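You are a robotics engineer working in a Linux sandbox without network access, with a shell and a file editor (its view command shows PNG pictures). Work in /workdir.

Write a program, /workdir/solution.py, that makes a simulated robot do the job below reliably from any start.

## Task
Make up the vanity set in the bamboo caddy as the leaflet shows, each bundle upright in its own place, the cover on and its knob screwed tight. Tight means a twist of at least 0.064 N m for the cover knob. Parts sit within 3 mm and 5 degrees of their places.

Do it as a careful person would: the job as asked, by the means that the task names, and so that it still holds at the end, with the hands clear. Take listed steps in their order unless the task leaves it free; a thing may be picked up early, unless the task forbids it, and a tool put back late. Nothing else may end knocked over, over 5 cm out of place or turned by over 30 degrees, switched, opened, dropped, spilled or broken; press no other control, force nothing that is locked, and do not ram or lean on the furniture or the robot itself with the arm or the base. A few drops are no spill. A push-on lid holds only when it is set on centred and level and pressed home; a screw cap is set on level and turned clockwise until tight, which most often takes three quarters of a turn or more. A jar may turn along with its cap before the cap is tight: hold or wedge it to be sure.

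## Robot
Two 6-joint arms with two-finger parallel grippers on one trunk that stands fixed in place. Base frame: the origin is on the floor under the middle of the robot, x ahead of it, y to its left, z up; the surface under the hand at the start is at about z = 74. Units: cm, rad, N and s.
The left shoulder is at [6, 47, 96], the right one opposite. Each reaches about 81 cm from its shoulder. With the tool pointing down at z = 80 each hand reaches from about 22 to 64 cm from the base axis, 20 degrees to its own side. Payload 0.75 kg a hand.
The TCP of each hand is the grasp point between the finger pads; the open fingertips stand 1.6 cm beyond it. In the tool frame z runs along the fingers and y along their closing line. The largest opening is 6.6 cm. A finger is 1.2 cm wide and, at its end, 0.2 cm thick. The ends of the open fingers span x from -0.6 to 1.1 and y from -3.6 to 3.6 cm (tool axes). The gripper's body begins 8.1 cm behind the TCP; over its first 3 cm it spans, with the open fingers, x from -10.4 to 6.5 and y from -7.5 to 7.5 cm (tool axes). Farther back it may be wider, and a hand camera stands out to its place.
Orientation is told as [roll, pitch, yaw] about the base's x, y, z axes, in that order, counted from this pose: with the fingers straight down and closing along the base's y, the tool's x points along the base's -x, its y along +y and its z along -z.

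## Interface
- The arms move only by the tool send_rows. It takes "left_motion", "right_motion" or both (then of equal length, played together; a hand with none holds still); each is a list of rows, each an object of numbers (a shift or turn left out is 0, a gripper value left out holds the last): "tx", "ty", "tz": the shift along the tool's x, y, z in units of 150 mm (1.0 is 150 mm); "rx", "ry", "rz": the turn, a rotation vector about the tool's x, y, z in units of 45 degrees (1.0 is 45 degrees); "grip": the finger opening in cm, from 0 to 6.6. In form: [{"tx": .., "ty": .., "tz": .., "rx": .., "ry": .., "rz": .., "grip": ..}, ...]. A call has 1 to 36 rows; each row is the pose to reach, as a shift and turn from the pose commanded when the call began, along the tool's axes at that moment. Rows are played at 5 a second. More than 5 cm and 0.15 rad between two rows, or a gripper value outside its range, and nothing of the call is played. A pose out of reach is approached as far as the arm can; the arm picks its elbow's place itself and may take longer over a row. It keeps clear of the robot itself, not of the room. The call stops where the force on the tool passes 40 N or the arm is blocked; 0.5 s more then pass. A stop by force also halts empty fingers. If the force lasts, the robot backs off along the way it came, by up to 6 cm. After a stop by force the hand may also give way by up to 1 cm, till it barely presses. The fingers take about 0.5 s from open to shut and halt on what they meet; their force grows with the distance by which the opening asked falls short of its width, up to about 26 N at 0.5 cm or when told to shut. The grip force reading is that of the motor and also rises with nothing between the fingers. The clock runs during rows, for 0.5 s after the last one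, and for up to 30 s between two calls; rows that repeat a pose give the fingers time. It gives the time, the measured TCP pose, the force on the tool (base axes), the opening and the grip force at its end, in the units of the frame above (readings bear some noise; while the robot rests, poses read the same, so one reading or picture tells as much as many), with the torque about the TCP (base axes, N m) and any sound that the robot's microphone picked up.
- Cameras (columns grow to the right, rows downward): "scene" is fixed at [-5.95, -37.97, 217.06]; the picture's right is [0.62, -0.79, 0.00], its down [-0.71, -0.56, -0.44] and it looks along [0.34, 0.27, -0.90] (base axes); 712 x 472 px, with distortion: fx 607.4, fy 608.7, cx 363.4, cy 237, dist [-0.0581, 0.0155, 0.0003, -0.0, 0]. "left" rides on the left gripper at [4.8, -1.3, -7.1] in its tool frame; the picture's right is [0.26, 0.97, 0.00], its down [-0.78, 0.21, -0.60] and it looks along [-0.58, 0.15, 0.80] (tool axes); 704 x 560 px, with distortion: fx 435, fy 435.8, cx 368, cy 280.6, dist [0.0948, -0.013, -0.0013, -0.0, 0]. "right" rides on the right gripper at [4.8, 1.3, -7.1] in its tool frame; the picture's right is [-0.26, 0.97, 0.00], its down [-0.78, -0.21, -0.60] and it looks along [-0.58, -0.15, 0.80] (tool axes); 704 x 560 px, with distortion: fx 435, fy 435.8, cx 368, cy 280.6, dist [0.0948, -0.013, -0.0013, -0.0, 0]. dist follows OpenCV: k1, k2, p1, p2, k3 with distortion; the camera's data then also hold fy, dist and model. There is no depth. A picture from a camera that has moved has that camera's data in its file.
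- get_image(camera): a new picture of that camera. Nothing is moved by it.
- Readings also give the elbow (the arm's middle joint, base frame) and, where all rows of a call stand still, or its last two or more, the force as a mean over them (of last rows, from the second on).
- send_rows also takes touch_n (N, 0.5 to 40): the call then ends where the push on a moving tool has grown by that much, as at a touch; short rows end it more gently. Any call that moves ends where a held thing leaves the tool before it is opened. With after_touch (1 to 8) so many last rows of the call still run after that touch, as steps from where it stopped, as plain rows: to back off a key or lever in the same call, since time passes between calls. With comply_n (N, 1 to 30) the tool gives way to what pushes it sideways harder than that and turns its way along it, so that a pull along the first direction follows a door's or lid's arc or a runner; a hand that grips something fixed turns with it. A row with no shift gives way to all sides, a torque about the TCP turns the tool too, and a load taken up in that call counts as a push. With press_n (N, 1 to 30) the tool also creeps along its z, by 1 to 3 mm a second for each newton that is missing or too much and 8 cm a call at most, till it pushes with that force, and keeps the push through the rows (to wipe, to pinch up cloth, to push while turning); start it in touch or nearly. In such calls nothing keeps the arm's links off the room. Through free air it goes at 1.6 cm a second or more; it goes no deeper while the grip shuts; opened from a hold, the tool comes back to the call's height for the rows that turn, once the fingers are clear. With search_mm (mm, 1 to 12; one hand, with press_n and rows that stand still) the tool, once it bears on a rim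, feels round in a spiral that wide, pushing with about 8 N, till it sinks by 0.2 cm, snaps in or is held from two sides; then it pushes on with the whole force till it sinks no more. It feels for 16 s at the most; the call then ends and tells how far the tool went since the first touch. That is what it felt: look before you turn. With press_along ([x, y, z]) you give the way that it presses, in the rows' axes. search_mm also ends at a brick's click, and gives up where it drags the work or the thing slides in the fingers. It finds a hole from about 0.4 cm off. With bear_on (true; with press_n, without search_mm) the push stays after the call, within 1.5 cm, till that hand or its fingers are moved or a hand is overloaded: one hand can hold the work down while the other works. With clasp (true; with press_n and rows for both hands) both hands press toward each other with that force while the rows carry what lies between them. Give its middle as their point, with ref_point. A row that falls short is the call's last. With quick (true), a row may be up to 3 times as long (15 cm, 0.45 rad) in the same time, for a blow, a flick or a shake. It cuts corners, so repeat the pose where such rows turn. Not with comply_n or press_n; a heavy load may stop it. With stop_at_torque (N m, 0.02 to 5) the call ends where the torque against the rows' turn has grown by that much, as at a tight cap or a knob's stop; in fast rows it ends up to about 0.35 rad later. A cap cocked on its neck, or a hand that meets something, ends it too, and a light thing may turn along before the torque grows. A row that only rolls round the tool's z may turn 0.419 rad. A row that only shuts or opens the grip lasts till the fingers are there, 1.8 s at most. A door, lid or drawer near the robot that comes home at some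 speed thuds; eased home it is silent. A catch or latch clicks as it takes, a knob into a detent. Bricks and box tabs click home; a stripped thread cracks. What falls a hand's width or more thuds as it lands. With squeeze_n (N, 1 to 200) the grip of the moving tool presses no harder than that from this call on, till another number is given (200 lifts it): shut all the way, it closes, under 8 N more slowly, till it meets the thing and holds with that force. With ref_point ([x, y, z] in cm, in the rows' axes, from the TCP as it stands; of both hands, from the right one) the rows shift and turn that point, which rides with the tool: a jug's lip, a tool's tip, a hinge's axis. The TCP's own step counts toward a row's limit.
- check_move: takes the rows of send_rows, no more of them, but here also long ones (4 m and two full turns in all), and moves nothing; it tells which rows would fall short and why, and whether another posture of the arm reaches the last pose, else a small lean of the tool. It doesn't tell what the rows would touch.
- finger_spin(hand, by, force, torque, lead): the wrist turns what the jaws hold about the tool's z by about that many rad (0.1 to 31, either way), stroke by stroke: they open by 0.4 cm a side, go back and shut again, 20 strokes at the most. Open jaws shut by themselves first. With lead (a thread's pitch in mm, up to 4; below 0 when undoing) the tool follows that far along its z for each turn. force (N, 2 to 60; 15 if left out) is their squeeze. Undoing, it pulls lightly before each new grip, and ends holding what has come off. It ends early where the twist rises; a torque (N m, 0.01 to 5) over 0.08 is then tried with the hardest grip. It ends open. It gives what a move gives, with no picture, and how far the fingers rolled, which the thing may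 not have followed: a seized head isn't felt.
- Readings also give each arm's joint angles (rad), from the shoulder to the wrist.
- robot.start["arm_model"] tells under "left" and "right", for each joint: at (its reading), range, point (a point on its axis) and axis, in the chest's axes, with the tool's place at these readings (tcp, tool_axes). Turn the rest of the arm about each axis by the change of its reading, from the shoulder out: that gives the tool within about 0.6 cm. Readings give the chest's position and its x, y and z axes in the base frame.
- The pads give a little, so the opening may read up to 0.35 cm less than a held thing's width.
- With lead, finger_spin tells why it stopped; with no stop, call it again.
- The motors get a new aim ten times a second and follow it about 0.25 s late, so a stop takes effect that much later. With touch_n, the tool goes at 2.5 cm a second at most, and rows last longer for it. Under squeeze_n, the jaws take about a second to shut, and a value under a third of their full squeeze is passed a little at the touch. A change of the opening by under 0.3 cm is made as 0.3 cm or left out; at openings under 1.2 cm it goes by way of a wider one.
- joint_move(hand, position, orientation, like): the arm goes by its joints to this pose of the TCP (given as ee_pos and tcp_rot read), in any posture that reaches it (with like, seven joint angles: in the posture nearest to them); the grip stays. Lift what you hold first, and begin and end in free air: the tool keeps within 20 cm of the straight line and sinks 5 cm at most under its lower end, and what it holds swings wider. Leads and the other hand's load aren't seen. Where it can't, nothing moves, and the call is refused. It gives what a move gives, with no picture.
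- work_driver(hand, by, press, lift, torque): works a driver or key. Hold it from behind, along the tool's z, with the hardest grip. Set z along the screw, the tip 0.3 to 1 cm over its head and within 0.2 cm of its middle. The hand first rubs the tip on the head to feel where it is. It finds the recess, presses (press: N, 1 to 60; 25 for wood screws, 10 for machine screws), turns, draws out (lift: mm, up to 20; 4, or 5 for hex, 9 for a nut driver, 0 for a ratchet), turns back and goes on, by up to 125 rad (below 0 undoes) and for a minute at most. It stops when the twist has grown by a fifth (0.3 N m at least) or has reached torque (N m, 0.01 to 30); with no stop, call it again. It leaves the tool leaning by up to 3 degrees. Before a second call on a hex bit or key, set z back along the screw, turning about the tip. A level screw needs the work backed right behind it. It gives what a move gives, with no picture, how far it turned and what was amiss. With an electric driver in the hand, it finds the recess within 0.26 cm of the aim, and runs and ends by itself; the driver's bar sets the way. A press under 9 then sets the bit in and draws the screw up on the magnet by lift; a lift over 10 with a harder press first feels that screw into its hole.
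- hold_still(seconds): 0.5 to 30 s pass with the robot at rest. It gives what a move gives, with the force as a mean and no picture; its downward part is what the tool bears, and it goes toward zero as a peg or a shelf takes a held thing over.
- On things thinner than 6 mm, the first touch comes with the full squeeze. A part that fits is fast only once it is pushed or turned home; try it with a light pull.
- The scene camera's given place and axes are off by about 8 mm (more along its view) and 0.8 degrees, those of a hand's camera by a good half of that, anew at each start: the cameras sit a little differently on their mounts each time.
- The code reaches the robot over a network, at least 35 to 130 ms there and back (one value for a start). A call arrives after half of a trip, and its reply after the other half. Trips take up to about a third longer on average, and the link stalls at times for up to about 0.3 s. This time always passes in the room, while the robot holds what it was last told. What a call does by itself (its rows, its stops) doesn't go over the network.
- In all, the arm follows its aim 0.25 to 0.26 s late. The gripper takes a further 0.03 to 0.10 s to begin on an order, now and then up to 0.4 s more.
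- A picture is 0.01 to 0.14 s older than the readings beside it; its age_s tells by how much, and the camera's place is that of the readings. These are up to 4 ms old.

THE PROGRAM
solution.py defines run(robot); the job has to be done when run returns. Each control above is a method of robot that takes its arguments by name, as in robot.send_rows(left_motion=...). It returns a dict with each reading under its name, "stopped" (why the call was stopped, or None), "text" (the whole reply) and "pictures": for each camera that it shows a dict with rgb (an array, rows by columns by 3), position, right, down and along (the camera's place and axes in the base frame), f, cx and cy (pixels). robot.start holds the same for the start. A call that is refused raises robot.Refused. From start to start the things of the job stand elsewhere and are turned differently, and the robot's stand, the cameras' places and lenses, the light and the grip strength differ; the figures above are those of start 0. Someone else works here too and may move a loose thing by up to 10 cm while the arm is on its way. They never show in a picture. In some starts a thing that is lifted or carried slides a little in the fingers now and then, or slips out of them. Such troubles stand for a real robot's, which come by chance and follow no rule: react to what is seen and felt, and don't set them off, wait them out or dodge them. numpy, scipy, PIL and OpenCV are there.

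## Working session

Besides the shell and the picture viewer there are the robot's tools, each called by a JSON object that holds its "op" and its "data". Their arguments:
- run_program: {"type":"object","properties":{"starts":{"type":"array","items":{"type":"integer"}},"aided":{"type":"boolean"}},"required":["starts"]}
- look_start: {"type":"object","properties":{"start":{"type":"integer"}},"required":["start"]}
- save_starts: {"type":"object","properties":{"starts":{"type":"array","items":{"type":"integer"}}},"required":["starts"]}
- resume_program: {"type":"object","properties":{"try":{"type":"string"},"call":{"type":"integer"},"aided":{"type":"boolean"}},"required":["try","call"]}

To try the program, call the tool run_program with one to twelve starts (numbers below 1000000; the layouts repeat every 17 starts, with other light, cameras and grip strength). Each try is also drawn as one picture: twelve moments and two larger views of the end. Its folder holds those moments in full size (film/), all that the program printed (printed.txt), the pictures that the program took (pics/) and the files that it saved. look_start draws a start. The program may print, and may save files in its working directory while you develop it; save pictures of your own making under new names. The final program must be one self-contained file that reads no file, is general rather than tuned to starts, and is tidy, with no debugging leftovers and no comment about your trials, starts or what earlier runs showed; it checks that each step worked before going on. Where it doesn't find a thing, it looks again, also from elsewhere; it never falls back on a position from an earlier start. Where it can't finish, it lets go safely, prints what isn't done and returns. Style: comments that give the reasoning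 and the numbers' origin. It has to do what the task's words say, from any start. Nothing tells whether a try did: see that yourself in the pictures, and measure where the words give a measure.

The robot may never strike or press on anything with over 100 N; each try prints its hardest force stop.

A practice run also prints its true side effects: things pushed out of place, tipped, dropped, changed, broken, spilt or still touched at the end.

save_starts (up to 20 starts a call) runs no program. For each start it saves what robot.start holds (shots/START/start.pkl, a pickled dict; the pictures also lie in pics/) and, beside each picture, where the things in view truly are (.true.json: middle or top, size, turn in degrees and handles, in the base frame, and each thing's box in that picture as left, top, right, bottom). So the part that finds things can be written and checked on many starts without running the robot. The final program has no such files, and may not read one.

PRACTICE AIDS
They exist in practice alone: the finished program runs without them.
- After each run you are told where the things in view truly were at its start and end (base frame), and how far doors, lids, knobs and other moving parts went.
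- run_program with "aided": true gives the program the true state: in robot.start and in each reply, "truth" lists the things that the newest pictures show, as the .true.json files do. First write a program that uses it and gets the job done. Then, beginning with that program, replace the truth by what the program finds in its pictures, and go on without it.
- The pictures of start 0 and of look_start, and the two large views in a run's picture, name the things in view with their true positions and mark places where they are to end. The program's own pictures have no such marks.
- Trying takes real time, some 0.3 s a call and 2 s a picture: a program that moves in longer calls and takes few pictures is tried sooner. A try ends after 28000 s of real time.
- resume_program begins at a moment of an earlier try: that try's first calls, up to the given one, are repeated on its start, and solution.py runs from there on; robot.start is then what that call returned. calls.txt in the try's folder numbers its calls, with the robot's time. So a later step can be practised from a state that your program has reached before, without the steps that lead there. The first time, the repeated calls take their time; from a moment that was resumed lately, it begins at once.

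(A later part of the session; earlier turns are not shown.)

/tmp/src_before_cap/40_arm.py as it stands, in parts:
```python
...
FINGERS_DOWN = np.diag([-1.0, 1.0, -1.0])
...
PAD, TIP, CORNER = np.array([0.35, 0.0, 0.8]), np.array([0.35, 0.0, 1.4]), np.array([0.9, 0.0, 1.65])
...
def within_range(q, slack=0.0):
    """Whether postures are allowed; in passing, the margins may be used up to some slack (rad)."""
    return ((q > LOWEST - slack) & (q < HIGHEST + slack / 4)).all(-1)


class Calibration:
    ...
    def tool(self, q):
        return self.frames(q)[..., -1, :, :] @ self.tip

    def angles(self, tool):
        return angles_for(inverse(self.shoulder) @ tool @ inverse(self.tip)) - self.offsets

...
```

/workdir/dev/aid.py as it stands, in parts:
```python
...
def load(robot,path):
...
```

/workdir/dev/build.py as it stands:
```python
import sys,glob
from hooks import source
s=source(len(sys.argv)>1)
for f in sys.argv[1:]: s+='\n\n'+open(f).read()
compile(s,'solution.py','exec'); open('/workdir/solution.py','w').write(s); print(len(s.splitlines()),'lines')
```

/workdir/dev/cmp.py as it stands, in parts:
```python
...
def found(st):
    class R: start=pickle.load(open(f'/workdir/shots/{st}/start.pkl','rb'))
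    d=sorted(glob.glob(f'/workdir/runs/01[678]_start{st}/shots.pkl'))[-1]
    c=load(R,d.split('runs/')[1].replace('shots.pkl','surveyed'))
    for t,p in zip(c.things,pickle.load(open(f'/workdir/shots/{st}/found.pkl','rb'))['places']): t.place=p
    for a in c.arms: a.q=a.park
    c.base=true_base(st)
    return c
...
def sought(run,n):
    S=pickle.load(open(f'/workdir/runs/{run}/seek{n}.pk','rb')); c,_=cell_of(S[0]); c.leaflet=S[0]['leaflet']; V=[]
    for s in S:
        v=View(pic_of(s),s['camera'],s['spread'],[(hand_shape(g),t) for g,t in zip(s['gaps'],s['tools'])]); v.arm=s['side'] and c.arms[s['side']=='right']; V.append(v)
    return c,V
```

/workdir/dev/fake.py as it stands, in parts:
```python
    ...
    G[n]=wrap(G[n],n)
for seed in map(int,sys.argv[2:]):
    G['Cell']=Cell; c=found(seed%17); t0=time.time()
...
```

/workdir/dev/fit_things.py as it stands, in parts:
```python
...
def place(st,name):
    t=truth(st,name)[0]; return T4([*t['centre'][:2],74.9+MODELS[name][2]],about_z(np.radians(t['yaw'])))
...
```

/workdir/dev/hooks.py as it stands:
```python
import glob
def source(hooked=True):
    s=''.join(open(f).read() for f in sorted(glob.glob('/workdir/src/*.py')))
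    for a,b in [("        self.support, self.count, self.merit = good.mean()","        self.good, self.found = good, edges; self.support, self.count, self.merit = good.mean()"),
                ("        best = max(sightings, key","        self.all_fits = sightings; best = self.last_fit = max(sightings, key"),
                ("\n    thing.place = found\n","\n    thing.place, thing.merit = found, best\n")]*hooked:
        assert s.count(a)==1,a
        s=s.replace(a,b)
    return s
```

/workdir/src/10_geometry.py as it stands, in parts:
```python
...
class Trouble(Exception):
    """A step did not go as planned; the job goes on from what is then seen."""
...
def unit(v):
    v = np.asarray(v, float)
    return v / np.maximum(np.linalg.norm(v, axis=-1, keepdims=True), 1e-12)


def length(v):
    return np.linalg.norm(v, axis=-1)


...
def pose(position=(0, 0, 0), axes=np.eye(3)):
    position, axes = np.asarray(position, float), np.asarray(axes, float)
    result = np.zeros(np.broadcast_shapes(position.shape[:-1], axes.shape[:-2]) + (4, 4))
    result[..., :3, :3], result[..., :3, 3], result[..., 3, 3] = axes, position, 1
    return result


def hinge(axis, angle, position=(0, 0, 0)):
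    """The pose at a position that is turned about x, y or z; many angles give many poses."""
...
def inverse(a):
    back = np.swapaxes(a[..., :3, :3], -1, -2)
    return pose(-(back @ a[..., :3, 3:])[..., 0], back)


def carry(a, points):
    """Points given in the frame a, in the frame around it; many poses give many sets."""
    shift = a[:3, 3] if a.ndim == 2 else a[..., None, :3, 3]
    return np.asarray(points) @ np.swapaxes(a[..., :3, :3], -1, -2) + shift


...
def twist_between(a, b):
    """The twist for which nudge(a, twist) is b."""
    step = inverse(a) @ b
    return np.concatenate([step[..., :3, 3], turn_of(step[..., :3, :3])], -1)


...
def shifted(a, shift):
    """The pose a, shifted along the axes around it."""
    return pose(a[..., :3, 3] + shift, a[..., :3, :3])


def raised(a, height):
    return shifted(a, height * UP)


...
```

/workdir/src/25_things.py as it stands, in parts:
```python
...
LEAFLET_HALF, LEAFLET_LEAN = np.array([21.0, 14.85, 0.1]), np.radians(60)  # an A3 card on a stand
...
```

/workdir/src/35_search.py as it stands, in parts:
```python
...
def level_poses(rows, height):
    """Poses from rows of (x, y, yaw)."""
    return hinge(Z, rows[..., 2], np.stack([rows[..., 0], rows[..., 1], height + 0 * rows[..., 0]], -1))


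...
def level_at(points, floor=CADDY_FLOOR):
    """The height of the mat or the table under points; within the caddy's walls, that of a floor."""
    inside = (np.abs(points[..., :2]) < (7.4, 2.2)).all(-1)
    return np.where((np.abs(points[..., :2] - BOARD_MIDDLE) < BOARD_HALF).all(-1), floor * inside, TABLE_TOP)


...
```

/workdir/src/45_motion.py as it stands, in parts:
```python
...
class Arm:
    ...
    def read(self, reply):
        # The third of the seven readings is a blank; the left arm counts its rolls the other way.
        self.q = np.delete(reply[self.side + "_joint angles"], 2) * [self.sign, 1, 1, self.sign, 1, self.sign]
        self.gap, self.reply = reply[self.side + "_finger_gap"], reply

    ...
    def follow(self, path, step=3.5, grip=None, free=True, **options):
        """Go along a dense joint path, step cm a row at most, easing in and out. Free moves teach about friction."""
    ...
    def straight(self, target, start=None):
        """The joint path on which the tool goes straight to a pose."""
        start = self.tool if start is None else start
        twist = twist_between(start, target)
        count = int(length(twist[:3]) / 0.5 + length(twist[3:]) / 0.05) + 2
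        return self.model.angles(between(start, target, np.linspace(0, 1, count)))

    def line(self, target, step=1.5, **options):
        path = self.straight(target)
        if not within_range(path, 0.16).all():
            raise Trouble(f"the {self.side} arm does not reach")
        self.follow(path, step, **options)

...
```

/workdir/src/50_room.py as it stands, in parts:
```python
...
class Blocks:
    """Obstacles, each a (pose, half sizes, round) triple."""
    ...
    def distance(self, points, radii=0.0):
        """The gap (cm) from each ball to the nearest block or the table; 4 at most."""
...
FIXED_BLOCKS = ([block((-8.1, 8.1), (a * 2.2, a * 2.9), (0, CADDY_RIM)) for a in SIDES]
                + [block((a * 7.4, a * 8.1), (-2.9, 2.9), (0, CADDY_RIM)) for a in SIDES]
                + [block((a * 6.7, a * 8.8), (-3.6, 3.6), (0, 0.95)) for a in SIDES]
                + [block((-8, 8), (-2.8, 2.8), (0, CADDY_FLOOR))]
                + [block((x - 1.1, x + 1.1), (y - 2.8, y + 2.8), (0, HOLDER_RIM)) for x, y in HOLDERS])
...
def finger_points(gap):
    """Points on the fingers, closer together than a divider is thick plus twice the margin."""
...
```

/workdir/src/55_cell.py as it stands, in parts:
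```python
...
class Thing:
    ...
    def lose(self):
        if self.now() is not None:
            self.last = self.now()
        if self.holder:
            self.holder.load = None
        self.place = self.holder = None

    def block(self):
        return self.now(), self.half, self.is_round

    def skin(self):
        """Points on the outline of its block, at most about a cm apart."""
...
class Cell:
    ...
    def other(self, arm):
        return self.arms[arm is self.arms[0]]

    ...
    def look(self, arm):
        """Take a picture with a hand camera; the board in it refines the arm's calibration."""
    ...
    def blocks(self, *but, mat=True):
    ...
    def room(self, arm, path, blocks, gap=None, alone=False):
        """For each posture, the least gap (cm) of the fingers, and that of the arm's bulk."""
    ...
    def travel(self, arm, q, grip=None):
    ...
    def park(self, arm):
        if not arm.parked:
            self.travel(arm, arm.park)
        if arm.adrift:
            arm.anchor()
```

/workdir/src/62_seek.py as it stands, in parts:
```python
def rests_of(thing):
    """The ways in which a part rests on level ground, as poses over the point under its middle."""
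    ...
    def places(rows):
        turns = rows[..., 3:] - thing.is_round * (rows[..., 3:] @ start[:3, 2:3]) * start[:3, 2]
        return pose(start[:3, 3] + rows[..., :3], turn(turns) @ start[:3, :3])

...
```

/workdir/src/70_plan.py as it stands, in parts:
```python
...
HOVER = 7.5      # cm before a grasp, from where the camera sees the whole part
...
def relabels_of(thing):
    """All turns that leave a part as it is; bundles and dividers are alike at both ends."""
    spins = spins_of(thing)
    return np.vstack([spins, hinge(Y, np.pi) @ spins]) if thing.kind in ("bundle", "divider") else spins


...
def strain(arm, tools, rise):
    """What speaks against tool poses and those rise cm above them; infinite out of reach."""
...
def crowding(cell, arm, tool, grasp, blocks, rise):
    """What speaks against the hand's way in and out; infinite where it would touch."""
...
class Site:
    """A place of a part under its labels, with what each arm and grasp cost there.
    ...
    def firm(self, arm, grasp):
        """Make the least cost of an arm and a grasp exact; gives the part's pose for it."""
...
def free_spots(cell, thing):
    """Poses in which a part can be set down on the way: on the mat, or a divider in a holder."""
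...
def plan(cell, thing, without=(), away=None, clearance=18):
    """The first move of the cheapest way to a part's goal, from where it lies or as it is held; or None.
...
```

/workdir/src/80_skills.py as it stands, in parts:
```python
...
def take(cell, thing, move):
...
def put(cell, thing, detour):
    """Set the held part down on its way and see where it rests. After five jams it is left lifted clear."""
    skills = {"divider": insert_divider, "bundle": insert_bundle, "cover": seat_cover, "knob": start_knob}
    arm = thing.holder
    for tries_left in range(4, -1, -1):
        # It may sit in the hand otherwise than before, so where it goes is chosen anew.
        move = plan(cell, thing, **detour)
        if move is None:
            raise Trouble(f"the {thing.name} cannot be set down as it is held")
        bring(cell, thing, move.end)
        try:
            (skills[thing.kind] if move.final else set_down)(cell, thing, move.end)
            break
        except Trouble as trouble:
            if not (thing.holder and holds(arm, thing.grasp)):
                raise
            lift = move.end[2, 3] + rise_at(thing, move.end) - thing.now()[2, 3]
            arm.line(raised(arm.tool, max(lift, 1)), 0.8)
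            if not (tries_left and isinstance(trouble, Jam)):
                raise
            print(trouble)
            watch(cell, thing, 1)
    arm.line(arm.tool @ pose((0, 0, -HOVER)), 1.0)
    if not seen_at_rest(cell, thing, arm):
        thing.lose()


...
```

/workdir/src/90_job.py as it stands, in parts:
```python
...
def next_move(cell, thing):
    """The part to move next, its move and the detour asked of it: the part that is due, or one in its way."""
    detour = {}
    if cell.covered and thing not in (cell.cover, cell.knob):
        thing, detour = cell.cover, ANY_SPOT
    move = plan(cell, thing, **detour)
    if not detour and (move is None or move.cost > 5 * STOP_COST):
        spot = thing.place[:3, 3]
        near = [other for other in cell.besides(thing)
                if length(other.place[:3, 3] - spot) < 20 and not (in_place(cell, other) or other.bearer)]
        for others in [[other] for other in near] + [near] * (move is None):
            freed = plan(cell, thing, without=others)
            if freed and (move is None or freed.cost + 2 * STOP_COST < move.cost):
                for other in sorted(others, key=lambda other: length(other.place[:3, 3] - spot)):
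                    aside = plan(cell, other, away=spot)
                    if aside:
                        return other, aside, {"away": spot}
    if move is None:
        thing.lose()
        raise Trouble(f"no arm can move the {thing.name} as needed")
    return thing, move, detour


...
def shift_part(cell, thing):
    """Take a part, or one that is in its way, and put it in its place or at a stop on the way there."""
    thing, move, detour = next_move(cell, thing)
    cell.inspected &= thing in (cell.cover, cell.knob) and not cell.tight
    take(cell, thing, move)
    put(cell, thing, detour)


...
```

```bash
cd /workdir; export OMP_NUM_THREADS=1 OPENBLAS_NUM_THREADS=1; python3 dev/build.py; cat > dev/t18.py <<'E'
import sys,time; sys.path.insert(0,'/workdir/dev')
from cmp import *
class R: start=pickle.load(open('/workdir/shots/15/start.pkl','rb'))
c=load(R,'064_start170100/at42'); t=c.cover; print(t.place)
for a in c.arms: a.q=a.park
B=c.blocks(t); L=relabels_of(t); S=Site(c,t,t.place@L,t.grasps,B)
for l,a,g in zip(*np.nonzero(np.isfinite(S.costs))):
    G_=t.grasps[g]; tool=S.places[l]@G_.tool; arm=c.arms[a]
    out=[]
    for gap,tools in ((G_.opening,[tool@pose((0,0,-b)) for b in (0,1.5,3,5,HOVER)]),(G_.width,[raised(tool,h) for h in (0,1.5,3)])):
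        path=arm.model.angles(np.array(tools)); out.append((within_range(path,.15).all(),np.min(c.room(arm,path,B,gap,alone=True),1)))
    print(l,arm.side,g,carry(G_.tool,G_.pad),'lean %.0f slant %.2f'%(np.degrees(np.arccos(-tool[2,2])),tool[2,1]),'%.1f'%S.costs[l,a,g],'%.1f'%crowding(c,arm,tool,G_,B,3),*out)
sp=free_spots(c,t); print(len(sp),sum(p[2,2]>.5 for p in sp))
E
python3 dev/t18.py | cut -c1-200; sed -n 1,45p src/40_arm.py; cat dev/t17.py | head -40
```

```text
2516 lines
None


# ---------------------------------------------------------------------------
# An arm: where its hand truly is, and how to get it somewhere.
# ---------------------------------------------------------------------------

# Each joint's axis and its place on the link before, as arm_model tells them.
LINKS = ((Z, (0, 0, 0)), (Y, (0, 0, 0)), (Y, (5.955, 0, 30)),
         (Z, (0, 0, 30)), (Y, (0, 0, 0)), (Z, (0, 0, 19.97)))
HAND_LENGTH = 19.97
# The joints' ranges, less the errors of their readings. The elbow stays 0.3 rad
# short of straight and the wrist 0.3 rad from its singular pose.
LOWEST = np.array([-2.8, -1.6, 0.5, -2.8, 0.3, -2.9])
HIGHEST = np.array([2.8, 1.19, 2.9, 2.8, 2.12, 2.9])
FINGERS_DOWN = np.diag([-1.0, 1.0, -1.0])
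OPEN = 6.6
# The fingers' inner faces fall back from their tips, so they bear on their last centimetres.
PAD, TIP, CORNER = np.array([0.35, 0.0, 0.8]), np.array([0.35, 0.0, 1.4]), np.array([0.9, 0.0, 1.65])


def chain(q):
    """The frames behind the six joints, from the shoulder; the last is the tool."""
    frames = [np.eye(4)]
    for joint, (axis, place) in enumerate(LINKS):
        frames.append(frames[-1] @ hinge(axis, q[..., joint], place))
    return np.stack(frames[1:], -3)


def angles_for(tool):
    """The joint angles, elbow up, for a tool pose in the shoulder's frame."""
    x, y, z = np.moveaxis(tool[..., :3, 3] - HAND_LENGTH * tool[..., :3, 2], -1, 0)
    upper, crook = np.hypot(5.955, 30), np.arctan2(5.955, 30)
    bend = np.arccos(np.clip((x * x + y * y + z * z - upper ** 2 - 30 ** 2) / (60 * upper), -1, 1))
    waist = np.arctan2(y, x)
    shoulder = np.arctan2(np.hypot(x, y), z) - np.arctan2(30 * np.sin(bend), upper + 30 * np.cos(bend)) - crook
    rest = hinge(Y, -shoulder - bend - crook) @ hinge(Z, -waist) @ tool
    return np.stack([waist, shoulder, bend + crook, np.arctan2(rest[..., 1, 2], rest[..., 0, 2]),
                     np.arccos(np.clip(rest[..., 2, 2], -1, 1)),
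                     np.arctan2(rest[..., 2, 1], -rest[..., 2, 0])], -1)


def joint_twists(frames):
    """The twist, in the frame around the arm, that a radian of each joint gives."""
    return np.stack([adjoint(frames[..., joint, :, :])[..., 3 + axis]
                     for joint, (axis, _) in enumerate(LINKS)], -1)
from redo import *
c=cell_at('054_start170061','at120')
c.dividers[0].place=HOLDER_PLACES[1]; t=c.dividers[1]; t.place=None
for ns in ((202,210),(247,255),(213,245)):
  V=[]
  for f in sorted(glob.glob('/workdir/runs/053_start170061/pics/*.png')):
    if ns[0]<=int(os.path.basename(f)[:3])<=ns[1]:
        for a in c.arms: a.q=a.park
        V.append(view_of(c,f))
  print([int(v.on_board) for v in V])
  for s in range(2):
    c.rng=np.random.default_rng(s); t.place=None
    r=locate(c,t,V); print(s,r and (show(t.place),round(t.merit,2)))
for a in c.arms: a.q=a.park
m=plan(c,t); print(m and (m.arm.side,m.cost,m.final))Traceback (most recent call last):
  File "/workdir/dev/t18.py", line 6, in <module>
    B=c.blocks(t); L=relabels_of(t); S=Site(c,t,t.place@L,t.grasps,B)
                                                ~~~~~~~^~
ValueError: matmul: Input operand 0 does not have enough dimensions (has 0, gufunc core with signature (n?,k),(k,m?)->(n?,m?) requires 1)
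```

```bash
cd /workdir; export OMP_NUM_THREADS=1 OPENBLAS_NUM_THREADS=1; sed -i 's/at42/at57/' dev/t18.py; python3 - <<'E'
import pickle
for n in (37,42,52,57):
    print(n,pickle.load(open(f'/workdir/runs/064_start170100/at{n}.ck','rb'))['things'][5]['place'])
E
sed -i 's/at57/at52/' dev/t18.py; python3 dev/t18.py | cut -c1-200
```

```text
37 [[-9.99830833e-01 -1.73772363e-02 -6.02797286e-03  1.57091981e-01]
 [-1.38243991e-02  9.26152722e-01 -3.76895239e-01  1.44871504e+01]
 [ 1.21322211e-02 -3.76748148e-01 -9.26236278e-01  3.67388363e+00]
 [ 0.00000000e+00  0.00000000e+00  0.00000000e+00  1.00000000e+00]]
42 None
52 [[ 9.99950597e-01  9.26735477e-03  3.59446552e-03  1.27506039e-01]
 [ 9.94002247e-03 -9.32281286e-01 -3.61597567e-01  1.44667386e+01]
 [-1.64430453e-15  3.61615432e-01 -9.32327346e-01  3.75000000e+00]
 [ 0.00000000e+00  0.00000000e+00  0.00000000e+00  1.00000000e+00]]
57 [[ 9.99950597e-01  9.26735477e-03  3.59446552e-03  1.27506039e-01]
 [ 9.94002247e-03 -9.32281286e-01 -3.61597567e-01  1.44667386e+01]
 [-1.64430453e-15  3.61615432e-01 -9.32327346e-01  3.75000000e+00]
 [ 0.00000000e+00  0.00000000e+00  0.00000000e+00  1.00000000e+00]]
[[ 1.    0.01  0.    0.13]
 [ 0.01 -0.93 -0.36 14.47]
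 [-0.    0.36 -0.93  3.75]
 [ 0.    0.    0.    1.  ]]
234 22
```

```bash
cd /workdir; export OMP_NUM_THREADS=1 OPENBLAS_NUM_THREADS=1; nproc; cat > dev/drops.py <<'E'
"""drops.py kind from to step : share of dropped poses with a plan"""
import sys,time; sys.path.insert(0,'/workdir/dev')
from cmp import *
def dropped(seed,kind):
    rng=np.random.default_rng(seed); c=found(seed%17)
    k={'c':5,'k':6,'b':2+seed%3,'d':seed%2}[kind]; t=c.things[k]
    for u in c.things[:k]: u.place=u.goal.copy()
    B=Blocks(FIXED_BLOCKS+[u.block() for u in c.things if u is not t]+[(c.leaflet@pose((0,0,-3)),LEAFLET_HALF+(.5,1,3.3),False)])
    R=rests_of(t); r=rng.choice([0,2,2,3]) if kind=='c' else rng.integers(len(R)); P0=t.place
    for i in range(3000):
        yaw=np.arctan2(P0[1,0],P0[0,0])+rng.normal(0,.3)+np.pi*rng.integers(2) if kind=='c' else rng.uniform(0,6.3)
        row=np.r_[P0[:2,3]*rng.uniform(.3,1)+rng.normal(0,3,2),yaw]; P=level_poses(row,level_at(row))@R[r]; K=carry(P,t.skin())
        if level_at(row)<=0 and level_at(K).max()<=level_at(row) and B.distance(K+(0,0,.3)*(K[:,2:]<-.6)).min()>.05: break
    t.place=P; return c,t,r
if __name__=='__main__':
  for seed in range(*map(int,sys.argv[2:5])):
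    c,t,r=dropped(seed,sys.argv[1]); P=t.place; t0=time.time()
    try: m=next_move(c,t)[1]; print('ok',r)
    except Trouble:
        t.place=P; S=Site(c,t,P@relabels_of(t),t.grasps,c.blocks(t)); n=np.isfinite(S.costs).sum()
        for a,g in zip(*np.nonzero(np.isfinite(S.costs.min(0)))): S.firm(a,g)
        print('NONE',r,'seed',seed,P[:3,3].round(1),'base x %.0f'%carry(inverse(c.base),P[:3,3])[0],'reach',n,'clear',np.isfinite(S.costs).sum(),flush=True)
E
(python3 dev/drops.py c 0 68 2 > /tmp/a.txt & python3 dev/drops.py c 1 68 2 > /tmp/b.txt; wait); cat /tmp/a.txt /tmp/b.txt | sort | uniq -c
```

```text
1
      1 NONE 2 seed 1 [5.7 9.6 2.9] base x 60 reach 0 clear 0
      1 NONE 2 seed 36 [-4.3 13.5  2.9] base x 64 reach 2 clear 0
      1 NONE 2 seed 41 [-0.5  8.9  2.9] base x 52 reach 6 clear 0
      1 NONE 2 seed 43 [-2.3  7.6  2.9] base x 59 reach 22 clear 0
      1 NONE 2 seed 46 [ 0.8 11.7  2.9] base x 65 reach 2 clear 0
      1 NONE 2 seed 63 [0.  8.9 2.9] base x 62 reach 12 clear 0
      1 NONE 2 seed 9 [ 4.6 10.4  2.9] base x 62 reach 13 clear 0
      1 NONE 3 seed 10 [ 6.9 11.9  3.8] base x 60 reach 1 clear 0
      1 NONE 3 seed 18 [ 0.6 13.5  3.8] base x 64 reach 0 clear 0
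      1 NONE 3 seed 2 [-10.7  14.9   3.8] base x 65 reach 0 clear 0
      1 NONE 3 seed 20 [-3.  13.1  3.8] base x 56 reach 0 clear 0
      1 NONE 3 seed 29 [-1.1 11.9  3.8] base x 65 reach 0 clear 0
      1 NONE 3 seed 32 [3.9 7.9 3.8] base x 49 reach 7 clear 0
      1 NONE 3 seed 53 [1.  9.8 3.8] base x 61 reach 6 clear 0
      1 NONE 3 seed 59 [25.4  9.6  3.8] base x 58 reach 0 clear 0
      1 NONE 3 seed 67 [ 2.4 14.5  3.8] base x 57 reach 0 clear 0
     16 ok 0
     22 ok 2
     14 ok 3
```

```bash
cd /workdir; export OMP_NUM_THREADS=1 OPENBLAS_NUM_THREADS=1; (python3 dev/drops.py b 0 34 1 > /tmp/a.txt & (python3 dev/drops.py d 0 34 1 > /tmp/b.txt; python3 dev/drops.py k 0 24 1 > /tmp/c.txt); wait); for f in a b c; do echo == $f; sort /tmp/$f.txt | uniq -c; done; sed -n 1,40p src/55_cell.py; sed -n 60,154p src/45_motion.py
```

```text
== a
      1 NONE 1 seed 29 [ 0.5 -5.   1.8] base x 49 reach 256 clear 0
     10 ok 0
     23 ok 1
== b
      1 NONE 0 seed 10 [6.6 5.7 0.2] base x 54 reach 46 clear 0
      1 NONE 0 seed 11 [12.5 -1.7  0.2] base x 42 reach 85 clear 3
      1 NONE 0 seed 12 [14.7 10.3  0.2] base x 65 reach 0 clear 0
      1 NONE 0 seed 13 [6.3 7.2 0.2] base x 49 reach 38 clear 0
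      1 NONE 0 seed 14 [11.1  0.4  0.2] base x 40 reach 87 clear 0
      1 NONE 0 seed 15 [18.9 11.2  0.2] base x 51 reach 46 clear 3
      1 NONE 0 seed 16 [11.5 -0.9  0.2] base x 42 reach 51 clear 0
      1 NONE 0 seed 18 [11.6  5.   0.2] base x 55 reach 40 clear 0
      1 NONE 0 seed 2 [8.4 6.4 0.2] base x 59 reach 38 clear 0
      1 NONE 0 seed 21 [9.8 8.7 0.2] base x 54 reach 46 clear 5
      1 NONE 0 seed 22 [4.9 8.  0.2] base x 54 reach 13 clear 0
      1 NONE 0 seed 25 [9.6 7.6 0.2] base x 54 reach 34 clear 0
      1 NONE 0 seed 26 [10.9  3.2  0.2] base x 54 reach 45 clear 0
      1 NONE 0 seed 28 [11.8 10.8  0.2] base x 55 reach 2 clear 0
      1 NONE 0 seed 30 [10.8  8.7  0.2] base x 50 reach 41 clear 0
      1 NONE 0 seed 32 [11.7  2.5  0.2] base x 43 reach 47 clear 0
      1 NONE 0 seed 33 [8.6 7.2 0.2] base x 50 reach 45 clear 4
      1 NONE 0 seed 4 [14.7 -0.6  0.2] base x 44 reach 82 clear 3
      1 NONE 0 seed 7 [7.7 7.7 0.2] base x 52 reach 46 clear 0
      1 NONE 0 seed 8 [10.8  3.9  0.2] base x 51 reach 19 clear 0
     14 ok 0
== c
      1 NONE 1 seed 9 [10.5 -0.5  1.4] base x 50 reach 38 clear 0
      1 NONE 2 seed 4 [ -1.5 -16.4   0.4] base x 29 reach 317 clear 110
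      4 ok 0
      5 ok 1
     13 ok 2


# ---------------------------------------------------------------------------
# What the robot knows of the table, and how it looks at it.
# ---------------------------------------------------------------------------

class Thing:
    """A loose part: its pose (None while it is not found) and how sure that is."""

    def __init__(self, name, kind, shape, half, x, foot):
        self.name, self.kind, self.shape = name, kind, shape
        self.half, self.is_round = np.array(half), kind in ("bundle", "knob")
        self.goal = pose((x, 0, foot + half[2]))
        self.place, self.last, self.hint = None, None, None
        self.holder, self.held, self.grasp = None, None, None
        self.bearer = self.cap = None  # once they are screwed together: the knob's cover, and the cover's knob
        self.grasps = grasps_of(self)

    def now(self):
        return self.holder.tool @ self.held if self.holder else self.place

    def lose(self):
        if self.now() is not None:
            self.last = self.now()
        if self.holder:
            self.holder.load = None
        self.place = self.holder = None

    def block(self):
        return self.now(), self.half, self.is_round

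    def skin(self):
        """Points on the outline of its block, at most about a cm apart."""
        if self.is_round:
            ring = np.array([(np.cos(a), np.sin(a)) for a in np.arange(12) * np.pi / 6])
        else:
            xs, ys = (np.linspace(-1, 1, int(2 * h) + 2) for h in self.half[:2])
            ring = np.array([(x, y) for x in xs for y in ys if max(abs(x), abs(y)) == 1])
        return np.array([(x, y, z) for x, y in ring for z in np.linspace(-1, 1, 4)]) * self.half

            try:
                self.read(self.robot.send_rows(**{self.side + "_motion": rows}, **options))
            except self.robot.Refused as refusal:
                raise Trouble(f"a move was refused: {refusal}") from refusal
            self.command = part[-1]
            if self.reply["stopped"]:
                # The robot now takes the measured pose for its command, so the lag counts from here.
                self.command, self.friction = self.q.copy(), Friction()
                raise Trouble(self.reply["stopped"])
            if "out of reach" in self.reply["text"]:
                # The command now stands where the row fell short, which is not told.
                self.command, self.adrift = self.q - self.friction.lag(self.q, 0), True
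                raise Trouble(f"the {self.side} arm fell short")

    def anchor(self):
        """Give the command as a pose in the base frame, so that it is known exactly again."""
        tool = self.shoulder @ chain(self.command)[-1]
        orientation = Rotation.from_matrix(tool[:3, :3] @ FINGERS_DOWN).as_euler("xyz").tolist()
        with suppress(self.robot.Refused):
            self.read(self.robot.joint_move(hand=self.side, position=tool[:3, 3].tolist(), orientation=orientation,
                                            like=self.reply[self.side + "_joint angles"]))
            self.adrift, self.friction = False, Friction()

    def follow(self, path, step=3.5, grip=None, free=True, **options):
        """Go along a dense joint path, step cm a row at most, easing in and out. Free moves teach about friction."""
        path = np.vstack([self.q, path])
        way = np.r_[0, np.cumsum(strides(path) + 1e-9)]
        count = int(np.ceil(way[-1] / step)) + (3 if way[-1] > 0.7 else 1)
        speeds = np.minimum(1, np.minimum(np.arange(1, count + 1), np.arange(count, 0, -1)) ** 1.5 / 5)
        marks = way[-1] * np.cumsum(speeds) / speeds.sum()
        rows = np.array([np.interp(marks, way, joint) for joint in path.T]).T
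        dragged, command, direction, commands = self.q, self.command, np.zeros(6), []
        for row in rows:
            # A joint keeps its command until it has to move by more than the readings' error.
            moving = np.abs(row - dragged) > np.where(direction * (row - dragged) > 0, 0, 0.001)
            direction = np.where(moving, np.sign(row - dragged), direction)
            dragged = np.where(moving, row, dragged)
            command = np.where(moving, row - self.friction.lag(row, direction), command)
            commands.append(command)
        self.send(commands + [command] * (1 + (way[-1] > 3)), grip, **options)
        if free and direction.any():
            self.friction.learn(self.q, direction, self.q - command, length(self.q - path[0]))

    def straight(self, target, start=None):
        """The joint path on which the tool goes straight to a pose."""
        start = self.tool if start is None else start
        twist = twist_between(start, target)
        count = int(length(twist[:3]) / 0.5 + length(twist[3:]) / 0.05) + 2
        return self.model.angles(between(start, target, np.linspace(0, 1, count)))

    def line(self, target, step=1.5, **options):
        path = self.straight(target)
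        if not within_range(path, 0.16).all():
            raise Trouble(f"the {self.side} arm does not reach")
        self.follow(path, step, **options)

    def aim(self, target, point=PAD, within=0.1, tries=5):
        """Bring a point of the tool over its place in the target pose, to within so many cm.

        Each move lands about 0.7 mm off at random, so it is made again until one is good.
        """
        for _ in range(tries):
            miss = carry(self.tool, point) - carry(target, point)
            askew = length(twist_between(self.tool, target)[3:])
            if length(miss[:2]) < within and abs(miss[2]) < 0.17 and askew < 0.02:
                return True
            self.line(target, 1.0)
        return False

    def press(self, force, shifts=((0, 0, 0),)):
        """Push down with a force (N) from where the tool is, by the joints' springs, through some shifts."""
        slopes = adjoint(pose(-carry(self.tool, PAD))) @ joint_twists(self.model.frames(self.q))
        spring = -force * slopes[Z] / 100 / self.STIFFNESS
        path = self.model.angles(shifted(self.tool, np.array(shifts, float)))
        self.send(np.vstack([path, path[-1]]) + spring - self.friction.lag(self.q, np.tanh(spring / 0.002)))

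    def relax(self):
        """Take out of the joints what spring their friction would not hold."""
        self.send([np.clip(self.command, *(self.q - self.friction.lag(self.q, 0.7 * side) for side in SIDES))])

    def grip(self, gap, squeeze=200):
        self.send([self.command] * 3, gap, squeeze_n=squeeze)
        for _ in range(4):
            before = self.gap
            if abs(before - gap) < 0.1:
                break
            self.send([self.command] * 2)
            if abs(self.gap - before) < 0.02:
                break

    def mount(self):
        """The camera's pose on the tool, as the robot tells it."""
        start = self.robot.start
        axes = Rotation.from_euler("xyz", start[self.side + "_tcp_rot"]).as_matrix() @ FINGERS_DOWN
        return inverse(pose(start[self.side + "_ee_pos"], axes)) @ Picture(start["pictures"][self.side]).told_pose
```

```bash
cd /workdir; export OMP_NUM_THREADS=1 OPENBLAS_NUM_THREADS=1; cat > src/85_shove.py <<'E'


# ---------------------------------------------------------------------------
# A part that has fallen where no grasp serves is pushed to where one does.
# ---------------------------------------------------------------------------

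RAKE = 1.6   # cm between the fingertips; two of them keep a part from swerving
SKIM = 0.6   # cm from the fingertips to the ground


def slides_of(cell, thing):
    """The pushes that a part has room for: how unsure each is, the point under its touch, its way, the last pose."""
    start, ground, skin = thing.place, level_at(thing.place[:3, 3]), thing.skin()
    blocks, along = cell.blocks(thing, mat=bool(ground < 0)), start[:3, thing.half.argmax()]

    def room(place):
        return blocks.distance(carry(place, skin) * (1, 1, 0) + (0, 0, ground + 0.85)).min()

    for heading, offset in product(np.arange(12) * np.pi / 6, (0, -0.7, 0.7)[:3 if thing is cell.cover else 1]):
        frame = hinge(Z, heading + np.arctan2(along[1], along[0]), (*start[:2, 3], ground))
        x, y, _ = carry(inverse(frame) @ start, skin).T
        touch = carry(frame, (x[np.abs(y - offset * y.max()) < 1].min(), offset * y.max(), 0))
        place, step = start, frame[:3, 0]
        for far in range(1, 10 if offset else 19):
            # Friction resists its turning as if it were a rod, whose radius of gyration squared is half² / 3.
            lever = (touch + (far - 1) * step - place[:3, 3]) * (1, 1, 0)
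            spin = np.cross(lever, step)[2] / (thing.half.max() ** 2 / 3 + lever @ lever)
            place = hinge(Z, spin, touch + far * step) @ pose(-touch - (far - 1) * step) @ place
            if room(place) < min(room(start) - 0.2, 0.7) or level_at(place[:3, 3]) != ground:
                break
            if far % 3 == 0:
                yield 0.1 * far + abs(np.sin(2 * heading)), touch, far * step, place


def pusher(cell, thing, touch, way):
    """The best hand for a push: its cost, the arm and the tool's first and last pose; or None."""
    tools = np.array([hinge(Z, heading + np.arctan2(way[1], way[0]), touch) @ hinge(Y, np.radians(lean))
                      for heading in np.arange(12) * np.pi / 6 for lean in (0, 20, -20, 40, -40, 55, -55)])
    tools = tools @ pose(axes=FINGERS_DOWN) @ pose(-TIP)
    tools[:, 2, 3] += touch[2] + SKIM - carry(tools, finger_points(RAKE))[..., 2].min(1)
    costs = np.array([(strain(arm, tools, HOVER) + strain(arm, shifted(tools, way), HOVER)) / 2
                      + 3 * np.abs(tools[:, :3, 1] @ unit(way)) for arm in cell.arms])

    def clear(arm, path, blocks):
        fingers, bulk = np.min(cell.room(arm, path, blocks, RAKE, alone=True), 1)
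        return (within_range(path, 0.05).all() and np.abs(np.diff(path, axis=0)).max() < 0.5
                and fingers > SKIM - 0.1 and bulk > 1.5)

    for choice in np.argsort(costs, None)[:min(np.isfinite(costs).sum(), 16)]:
        arm, tool = cell.arms[choice // len(tools)], tools[choice % len(tools)]
        first, last = shifted(tool, -2 * unit(way)), shifted(tool, way - unit(way))  # a fingertip's half is 1 cm
        onward = np.vstack([arm.straight(last, first), arm.straight(raised(last, HOVER), last)])
        if clear(arm, arm.straight(first, raised(first, HOVER)), cell.blocks()) and clear(arm, onward, cell.blocks(thing)):
            return costs.flat[choice], arm, first, last
    return None


def best_push(cell, thing):
    """The push after which a part is cheapest to move: where it ends, the arm, and the tool's first and last pose."""
    start, options = thing.place, []
    pushes = [(doubt, end, pusher(cell, thing, touch, way)) for doubt, touch, way, end in slides_of(cell, thing)]
    for doubt, thing.place, push in pushes:
        move = push and plan(cell, thing)
        if move:
            options.append((doubt + push[0] + move.cost, thing.place, *push[1:]))
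    thing.place = start
    return min(options, key=lambda option: option[0])[1:] if options else None


def shove(cell, thing, end, arm, first, last):
    """Push a part over the ground; where it truly ends is then sought."""
    sink = (SKIM + 0.35) * (thing.kind == "divider")  # lying flat it is so low that the fingertips bear on the ground
    cell.park(cell.other(arm))
    cell.travel(arm, arm.model.angles(raised(first, HOVER)), RAKE)
    cell.look(arm)
    arm.line(first, 1.0)
    arm.line(raised(first, -sink), 0.3, free=False)
    thing.place = end
    thing.lose()
    arm.follow(arm.straight(raised(last, -sink), raised(first, -sink)), 0.5, free=False)
    arm.line(shifted(last, 0.8 * unit((first - last)[:3, 3])), 0.5, free=False)
    arm.line(raised(arm.tool, HOVER), 1.0)
E
python3 - <<'E'
import sys; sys.path.insert(0,'dev'); from ed import *
sub('90','''    if move is None:
        thing.lose()
        raise Trouble(f"no arm can move the {thing.name} as needed")
    return thing, move, detour
''','''    return thing, move, detour
''')
sub('90','''    cell.inspected &= thing in (cell.cover, cell.knob) and not cell.tight
    take(cell, thing, move)
    put(cell, thing, detour)
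''','''    cell.inspected &= move is not None and thing in (cell.cover, cell.knob) and not cell.tight
    # Without a move its pose may just be misjudged, so it is pushed only when it is found there a second time.
    confirmed = thing.last is not None and length((thing.last - thing.place)[:3, 3]) < 1
    if move:
        take(cell, thing, move)
        put(cell, thing, detour)
    elif confirmed and (push := best_push(cell, thing)):
        shove(cell, thing, *push)
    else:
        thing.lose()
        raise Trouble(f"no arm can take the {thing.name} as it lies")
''')
sub('90','"""The part to move next, its move and the detour asked of it: the part that is due, or one in its way."""','"""The part to move next (the one that is due, or one in its way), its move or None, and the detour asked."""')
s=open('dev/drops.py').read(); i=s.index("    try: m=next_move")
s=s[:i]+'''    if next_move(c,t)[1]: print('ok',r); continue
    t0=time.time(); p=best_push(c,t); dt=time.time()-t0
    print('PUSH' if p else 'NONE',r,'seed',seed,P[:2,3].round(1),'x%.0f'%carry(inverse(c.base),P[:3,3])[0],len(list(slides_of(c,t))),p and (p[1].side,(p[3]-p[2])[:2,3].round(1),'turn %.0f lean %.0f align %.1f'%(57*twist_between(P,p[0])[3:]@P[2,:3],np.degrees(np.arccos(-p[2][2,2])),abs(p[2][:3,1]@unit((p[3]-p[2])[:3,3])))),'%.0fs'%dt,flush=True)
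'''
s=s.replace("range(*map(int,sys.argv[2:5]))","map(int,sys.argv[2:])").replace('kind from to step','kind seeds')
open('dev/drops.py','w').write(s)
E
timeout 560 python3 dev/drops.py d 10 11 12 13 14 15 16 18 2 21 22 25 26 28 30 32 33 4 7 8
```

```text
Traceback (most recent call last):
  File "/workdir/dev/drops.py", line 19, in <module>
    t0=time.time(); p=best_push(c,t); dt=time.time()-t0
                      ~~~~~~~~~^^^^^
  File "src", line 2444, in best_push
  File "src", line 2405, in slides_of
ValueError: zero-size array to reduction operation minimum which has no identity
```

```bash
cd /workdir; export OMP_NUM_THREADS=1 OPENBLAS_NUM_THREADS=1; (timeout 570 python3 dev/drops.py c 1 36 41 43 46 63 9 10 > /tmp/a.txt 2>&1 & timeout 570 python3 dev/drops.py c 18 2 20 29 32 53 59 67 > /tmp/b.txt 2>&1; wait); cat /tmp/a.txt /tmp/b.txt
```

```text
NONE 2 seed 1 [5.7 9.6] x60 38 None 2s
NONE 2 seed 36 [-4.3 13.5] x64 77 None 5s
PUSH 2 seed 41 [-0.5  8.9] x52 40 ('right', array([-6.6,  2.3]), 'turn 9 lean 20 align 0.0') 7s
PUSH 2 seed 43 [-2.3  7.6] x59 31 ('left', array([ 4. , -0.3]), 'turn 4 lean 40 align 0.5') 2s
NONE 2 seed 46 [ 0.8 11.7] x65 36 None 1s
NONE 2 seed 63 [0.  8.9] x62 49 None 3s
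PUSH 2 seed 9 [ 4.6 10.4] x62 57 ('right', array([-5. , -4.9]), 'turn -22 lean 40 align 0.9') 10s
NONE 3 seed 10 [ 6.9 11.9] x60 45 None 7s
PUSH 3 seed 18 [ 0.6 13.5] x64 73 ('right', array([-2.8, -2.9]), 'turn -11 lean 40 align 1.0') 7s
NONE 3 seed 2 [-10.7  14.9] x65 63 None 10s
PUSH 3 seed 20 [-3.  13.1] x56 50 ('left', array([6.5, 2.6]), 'turn -21 lean 40 align 0.0') 15s
NONE 3 seed 29 [-1.1 11.9] x65 56 None 2s
PUSH 3 seed 32 [3.9 7.9] x49 37 ('left', array([ 1.3, -3.8]), 'turn 11 lean 40 align 0.9') 3s
PUSH 3 seed 53 [1.  9.8] x61 41 ('right', array([-3. ,  2.6]), 'turn 10 lean 40 align 0.0') 4s
PUSH 3 seed 59 [25.4  9.6] x58 33 ('right', array([-1.3,  6.9]), 'turn 0 lean 20 align 0.0') 8s
PUSH 3 seed 67 [ 2.4 14.5] x57 71 ('right', array([-2.4,  3.2]), 'turn 11 lean 20 align 0.0') 30s
```

```bash
cd /workdir; export OMP_NUM_THREADS=1 OPENBLAS_NUM_THREADS=1; python3 - <<'E'
import sys; sys.path.insert(0,'dev'); from ed import *
sub('85','np.abs(y - offset * y.max()) < 1]','np.abs(y - offset * y.max()) < 1.3]')
s=open('src/85_shove.py').read()
a=s.index('def pusher'); b=s.index('def best_push')
s=s[:a]+'''def pusher(cell, thing, touch, way):
    """The best hand for a push: its cost, the arm, and the tool's poses before, at both ends and after; or None."""
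    tools = np.array([hinge(Z, heading + np.arctan2(way[1], way[0]), touch) @ hinge(Y, np.radians(lean))
                      for heading in np.arange(18) * np.pi / 9 for lean in (0, 20, -20, 38, -38, 52, -52, 62, -62)])
    tools = tools @ pose(axes=FINGERS_DOWN) @ pose(-TIP)
    tools[:, 2, 3] += touch[2] + SKIM - carry(tools, finger_points(RAKE))[..., 2].min(1)
    costs = np.array([(strain(arm, tools, 0) + strain(arm, shifted(tools, way), 0)) / 2
                      + 3 * np.abs(tools[:, :3, 1] @ unit(way)) for arm in cell.arms])

    def clear(start, end, *but):
        path = arm.straight(end, start)
        fingers, bulk = np.min(cell.room(arm, path, cell.blocks(*but), RAKE, alone=True), 1)
        smooth = within_range(path, 0.05).all() and np.abs(np.diff(path, axis=0)).max() < 0.5
        return smooth and fingers > SKIM - 0.1 and bulk > 1.3

    def exits(tool, *but):
        return [end for end in (raised(tool, HOVER), tool @ pose((0, 0, -HOVER))) if clear(tool, end, *but)]

    # The fingertips stand 1 cm out from their middle; leaning fingers meet a tall part sooner still.
    for choice, lead in product(np.argsort(costs, None)[:min(np.isfinite(costs).sum(), 16)], (1, 2.5)):
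        arm, tool = cell.arms[choice // len(tools)], shifted(tools[choice % len(tools)], -lead * unit(way))
        first, last = shifted(tool, -unit(way)), shifted(tool, way)
        if (before := exits(first)) and clear(first, last, thing) and (after := exits(last, thing)):
            return costs.flat[choice], arm, (before[0], first, last, after[0])
    return None


'''+'''def best_push(cell, thing):
    """The push after which a part is cheapest to move: the part's last pose, the arm and the tool's poses; or None."""
    start, options = thing.place, []
    pushes = [(doubt, end, pusher(cell, thing, touch, way)) for doubt, touch, way, end in slides_of(cell, thing)]
    for doubt, thing.place, push in pushes:
        move = push and plan(cell, thing)
        if move:
            options.append((doubt + push[0] / 2 + move.cost, thing.place, *push[1:]))
    thing.place = start
    return min(options, key=lambda option: option[0])[1:] if options else None


def shove(cell, thing, end, arm, tools):
    """Push a part over the ground. Where it truly ends is then sought."""
    before, first, last, after = tools
    sink = (SKIM + 0.35) * (thing.kind == "divider")  # lying flat it is so low that the fingertips bear on the ground
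    cell.park(cell.other(arm))
    cell.travel(arm, arm.model.angles(before), RAKE)
    cell.look(arm)
    arm.line(first, 1.0)
    arm.line(raised(first, -sink), 0.3, free=False)
    thing.place = end
    thing.lose()
    arm.follow(arm.straight(raised(last, -sink), raised(first, -sink)), 0.5, free=False)
    for tool in (last, after):
        arm.line(shifted(tool, 0.8 * unit((first - last)[:3, 3])), 0.8, free=False)
'''
open('src/85_shove.py','w').write(s)
E
timeout 560 python3 dev/drops.py d 10 11 12 13 14 15 16 18 2 21 22 25 26 28 30 32 33 4 7 8
```

```text
NONE 0 seed 10 [6.6 5.7] x54 9 None 2sTraceback (most recent call last):
  File "/workdir/dev/drops.py", line 20, in <module>
    print('PUSH' if p else 'NONE',r,'seed',seed,P[:2,3].round(1),'x%.0f'%carry(inverse(c.base),P[:3,3])[0],len(list(slides_of(c,t))),p and (p[1].side,(p[3]-p[2])[:2,3].round(1),'turn %.0f lean %.0f align %.1f'%(57*twist_between(P,p[0])[3:]@P[2,:3],np.degrees(np.arccos(-p[2][2,2])),abs(p[2][:3,1]@unit((p[3]-p[2])[:3,3])))),'%.0fs'%dt,flush=True)
                                                                                                                                                       ~^^^
IndexError: tuple index out of range
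```

```bash
cd /workdir; export OMP_NUM_THREADS=1 OPENBLAS_NUM_THREADS=1; (timeout 570 python3 dev/drops.py c 1 36 41 43 46 63 9 10 > /tmp/a.txt 2>&1 & timeout 570 python3 dev/drops.py c 18 2 20 29 32 53 59 67 > /tmp/b.txt 2>&1; wait); cat /tmp/a.txt /tmp/b.txt
```

```text
NONE 2 seed 1 [5.7 9.6] x60 38 None 11s
NONE 2 seed 36 [-4.3 13.5] x64 77 None 9s
Traceback (most recent call last):
  File "/workdir/dev/drops.py", line 20, in <module>
    print('PUSH' if p else 'NONE',r,'seed',seed,P[:2,3].round(1),'x%.0f'%carry(inverse(c.base),P[:3,3])[0],len(list(slides_of(c,t))),p and (p[1].side,(p[3]-p[2])[:2,3].round(1),'turn %.0f lean %.0f align %.1f'%(57*twist_between(P,p[0])[3:]@P[2,:3],np.degrees(np.arccos(-p[2][2,2])),abs(p[2][:3,1]@unit((p[3]-p[2])[:3,3])))),'%.0fs'%dt,flush=True)
                                                                                                                                                       ~^^^
IndexError: tuple index out of range
Traceback (most recent call last):
  File "/workdir/dev/drops.py", line 20, in <module>
    print('PUSH' if p else 'NONE',r,'seed',seed,P[:2,3].round(1),'x%.0f'%carry(inverse(c.base),P[:3,3])[0],len(list(slides_of(c,t))),p and (p[1].side,(p[3]-p[2])[:2,3].round(1),'turn %.0f lean %.0f align %.1f'%(57*twist_between(P,p[0])[3:]@P[2,:3],np.degrees(np.arccos(-p[2][2,2])),abs(p[2][:3,1]@unit((p[3]-p[2])[:3,3])))),'%.0fs'%dt,flush=True)
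                                                                                                                                                       ~^^^
IndexError: tuple index out of range
```

```bash
cd /workdir; export OMP_NUM_THREADS=1 OPENBLAS_NUM_THREADS=1; sed -i 's/p=best_push(c,t); /p=best_push(c,t); p=p and (p[0],p[1],p[2][1],p[2][2]); /' dev/drops.py; timeout 560 python3 dev/drops.py d 10 11 12 13 14 15 16 18 2 21 22 25 26 28 30 32 33 4 7 8 2>&1 | cut -c1-130
```

```text
NONE 0 seed 10 [6.6 5.7] x54 9 None 2s
PUSH 0 seed 11 [12.5 -1.7] x42 19 ('right', array([ 0.8, -3.9]), 'turn -0 lean 0 align 0.0') 5s
NONE 0 seed 12 [14.7 10.3] x65 12 None 3s
NONE 0 seed 13 [6.3 7.2] x49 17 None 5s
PUSH 0 seed 14 [11.1  0.4] x40 10 ('right', array([ 0.1, -7. ]), 'turn -0 lean 20 align 0.3') 5s
PUSH 0 seed 15 [18.9 11.2] x51 14 ('right', array([-3.9,  1. ]), 'turn 0 lean 0 align 0.0') 3s
PUSH 0 seed 16 [11.5 -0.9] x42 12 ('right', array([ 0.5, -4. ]), 'turn -0 lean 20 align 0.3') 4s
PUSH 0 seed 18 [11.6  5. ] x55 8 ('right', array([ -0.6, -10. ]), 'turn -0 lean 20 align 0.3') 3s
NONE 0 seed 2 [8.4 6.4] x59 4 None 1s
NONE 0 seed 21 [9.8 8.7] x54 3 None 1s
NONE 0 seed 22 [4.9 8. ] x54 12 None 3s
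NONE 0 seed 25 [9.6 7.6] x54 16 None 4s
NONE 0 seed 26 [10.9  3.2] x54 0 None 0s
NONE 0 seed 28 [11.8 10.8] x55 12 None 3s
NONE 0 seed 30 [10.8  8.7] x50 10 None 3s
NONE 0 seed 32 [11.7  2.5] x43 1 None 0s
NONE 0 seed 33 [8.6 7.2] x50 6 None 2s
NONE 0 seed 4 [14.7 -0.6] x44 16 None 4s
NONE 0 seed 7 [7.7 7.7] x52 4 None 1s
NONE 0 seed 8 [10.8  3.9] x51 1 None 0s
```

```bash
cd /workdir; export OMP_NUM_THREADS=1 OPENBLAS_NUM_THREADS=1; (timeout 570 python3 dev/drops.py c 1 36 41 43 46 63 9 10 > /tmp/a.txt 2>&1 & timeout 570 python3 dev/drops.py c 18 2 20 29 32 53 59 67 > /tmp/b.txt 2>&1; wait); cat /tmp/a.txt /tmp/b.txt | cut -c1-130
```

```text
NONE 2 seed 1 [5.7 9.6] x60 38 None 11s
NONE 2 seed 36 [-4.3 13.5] x64 77 None 9s
PUSH 2 seed 41 [-0.5  8.9] x52 40 ('right', array([-6.6,  2.3]), 'turn 9 lean 20 align 0.0') 16s
PUSH 2 seed 43 [-2.3  7.6] x59 31 ('left', array([ 4. , -0.3]), 'turn 4 lean 38 align 0.3') 11s
NONE 2 seed 46 [ 0.8 11.7] x65 36 None 8s
NONE 2 seed 63 [0.  8.9] x62 49 None 10s
PUSH 2 seed 9 [ 4.6 10.4] x62 57 ('right', array([2.7, 9.6]), 'turn 49 lean 38 align 1.0') 32s
PUSH 3 seed 10 [ 6.9 11.9] x60 44 ('right', array([-6.3, -3. ]), 'turn 34 lean 52 align 0.6') 20s
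PUSH 3 seed 18 [ 0.6 13.5] x64 73 ('left', array([2.8, 2.9]), 'turn -10 lean 52 align 0.0') 16s
NONE 3 seed 2 [-10.7  14.9] x65 62 None 15s
PUSH 3 seed 20 [-3.  13.1] x56 48 ('left', array([6.5, 2.6]), 'turn -21 lean 38 align 0.0') 23s
NONE 3 seed 29 [-1.1 11.9] x65 55 None 9s
PUSH 3 seed 32 [3.9 7.9] x49 35 ('right', array([-3. ,  2.6]), 'turn 0 lean 20 align 0.3') 11s
PUSH 3 seed 53 [1.  9.8] x61 41 ('left', array([3.8, 1.3]), 'turn 0 lean 38 align 0.0') 15s
PUSH 3 seed 59 [25.4  9.6] x58 34 ('right', array([-1.3,  6.9]), 'turn 0 lean 20 align 0.0') 18s
PUSH 3 seed 67 [ 2.4 14.5] x57 71 ('right', array([-0.4,  4. ]), 'turn 15 lean 20 align 0.3') 47s
```

```bash
cd /workdir; export OMP_NUM_THREADS=1 OPENBLAS_NUM_THREADS=1; cat > dev/t19.py <<'E'
import sys,time; sys.path.insert(0,'/workdir/dev')
from cmp import *
c=found(int(sys.argv[1])); t=c.dividers[0]; print('caddy',carry(inverse(c.base),np.zeros(3)),'cover',c.cover.place[:2,3])
W=c.bundles+[c.cover,c.knob]
for y in (12,7,2,-3,-8,-12):
    row=[]
    for x in (0,6,11,16,21,26):
        s=''
        for yaw in np.arange(6)*np.pi/6:
            t.place=level_poses(np.array([x,y,yaw]),0)@rests_of(t)[0]
            if Blocks(FIXED_BLOCKS).distance(carry(t.place,t.skin())).min()<0: s+=' '; continue
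            if plan(c,t,without=W): s+='#'; continue
            S=Site(c,t,t.place@relabels_of(t),t.grasps,c.blocks(t,*W)); n=np.isfinite(S.costs).sum()
            for a,g in zip(*np.nonzero(np.isfinite(S.costs.min(0)))): S.firm(a,g)
            s+='r' if not n else 'c' if not np.isfinite(S.costs).any() else 'g'
        row.append(s)
    print('%3d'%y,'|'.join(row),flush=True)
E
timeout 570 python3 dev/t19.py 4
```

```text
caddy [45.7 -6.6 74.9] cover [-0.46 14.92]
 12 #cccg#|#r#g##|#####g|g##gg#|##gggg|##gg##
  7 c#cgcc|c#ggg |  #g  |      |g     |# #cc 
  2       |      |   c  |      |c     |# ##g#
 -3       |      |   #  |####g#|####g#|####g#
 -8 g####g|#####g|#####g|####g#|####g#|####g#
-12 ######|######|#####g|####g#|####gg|####g#
```

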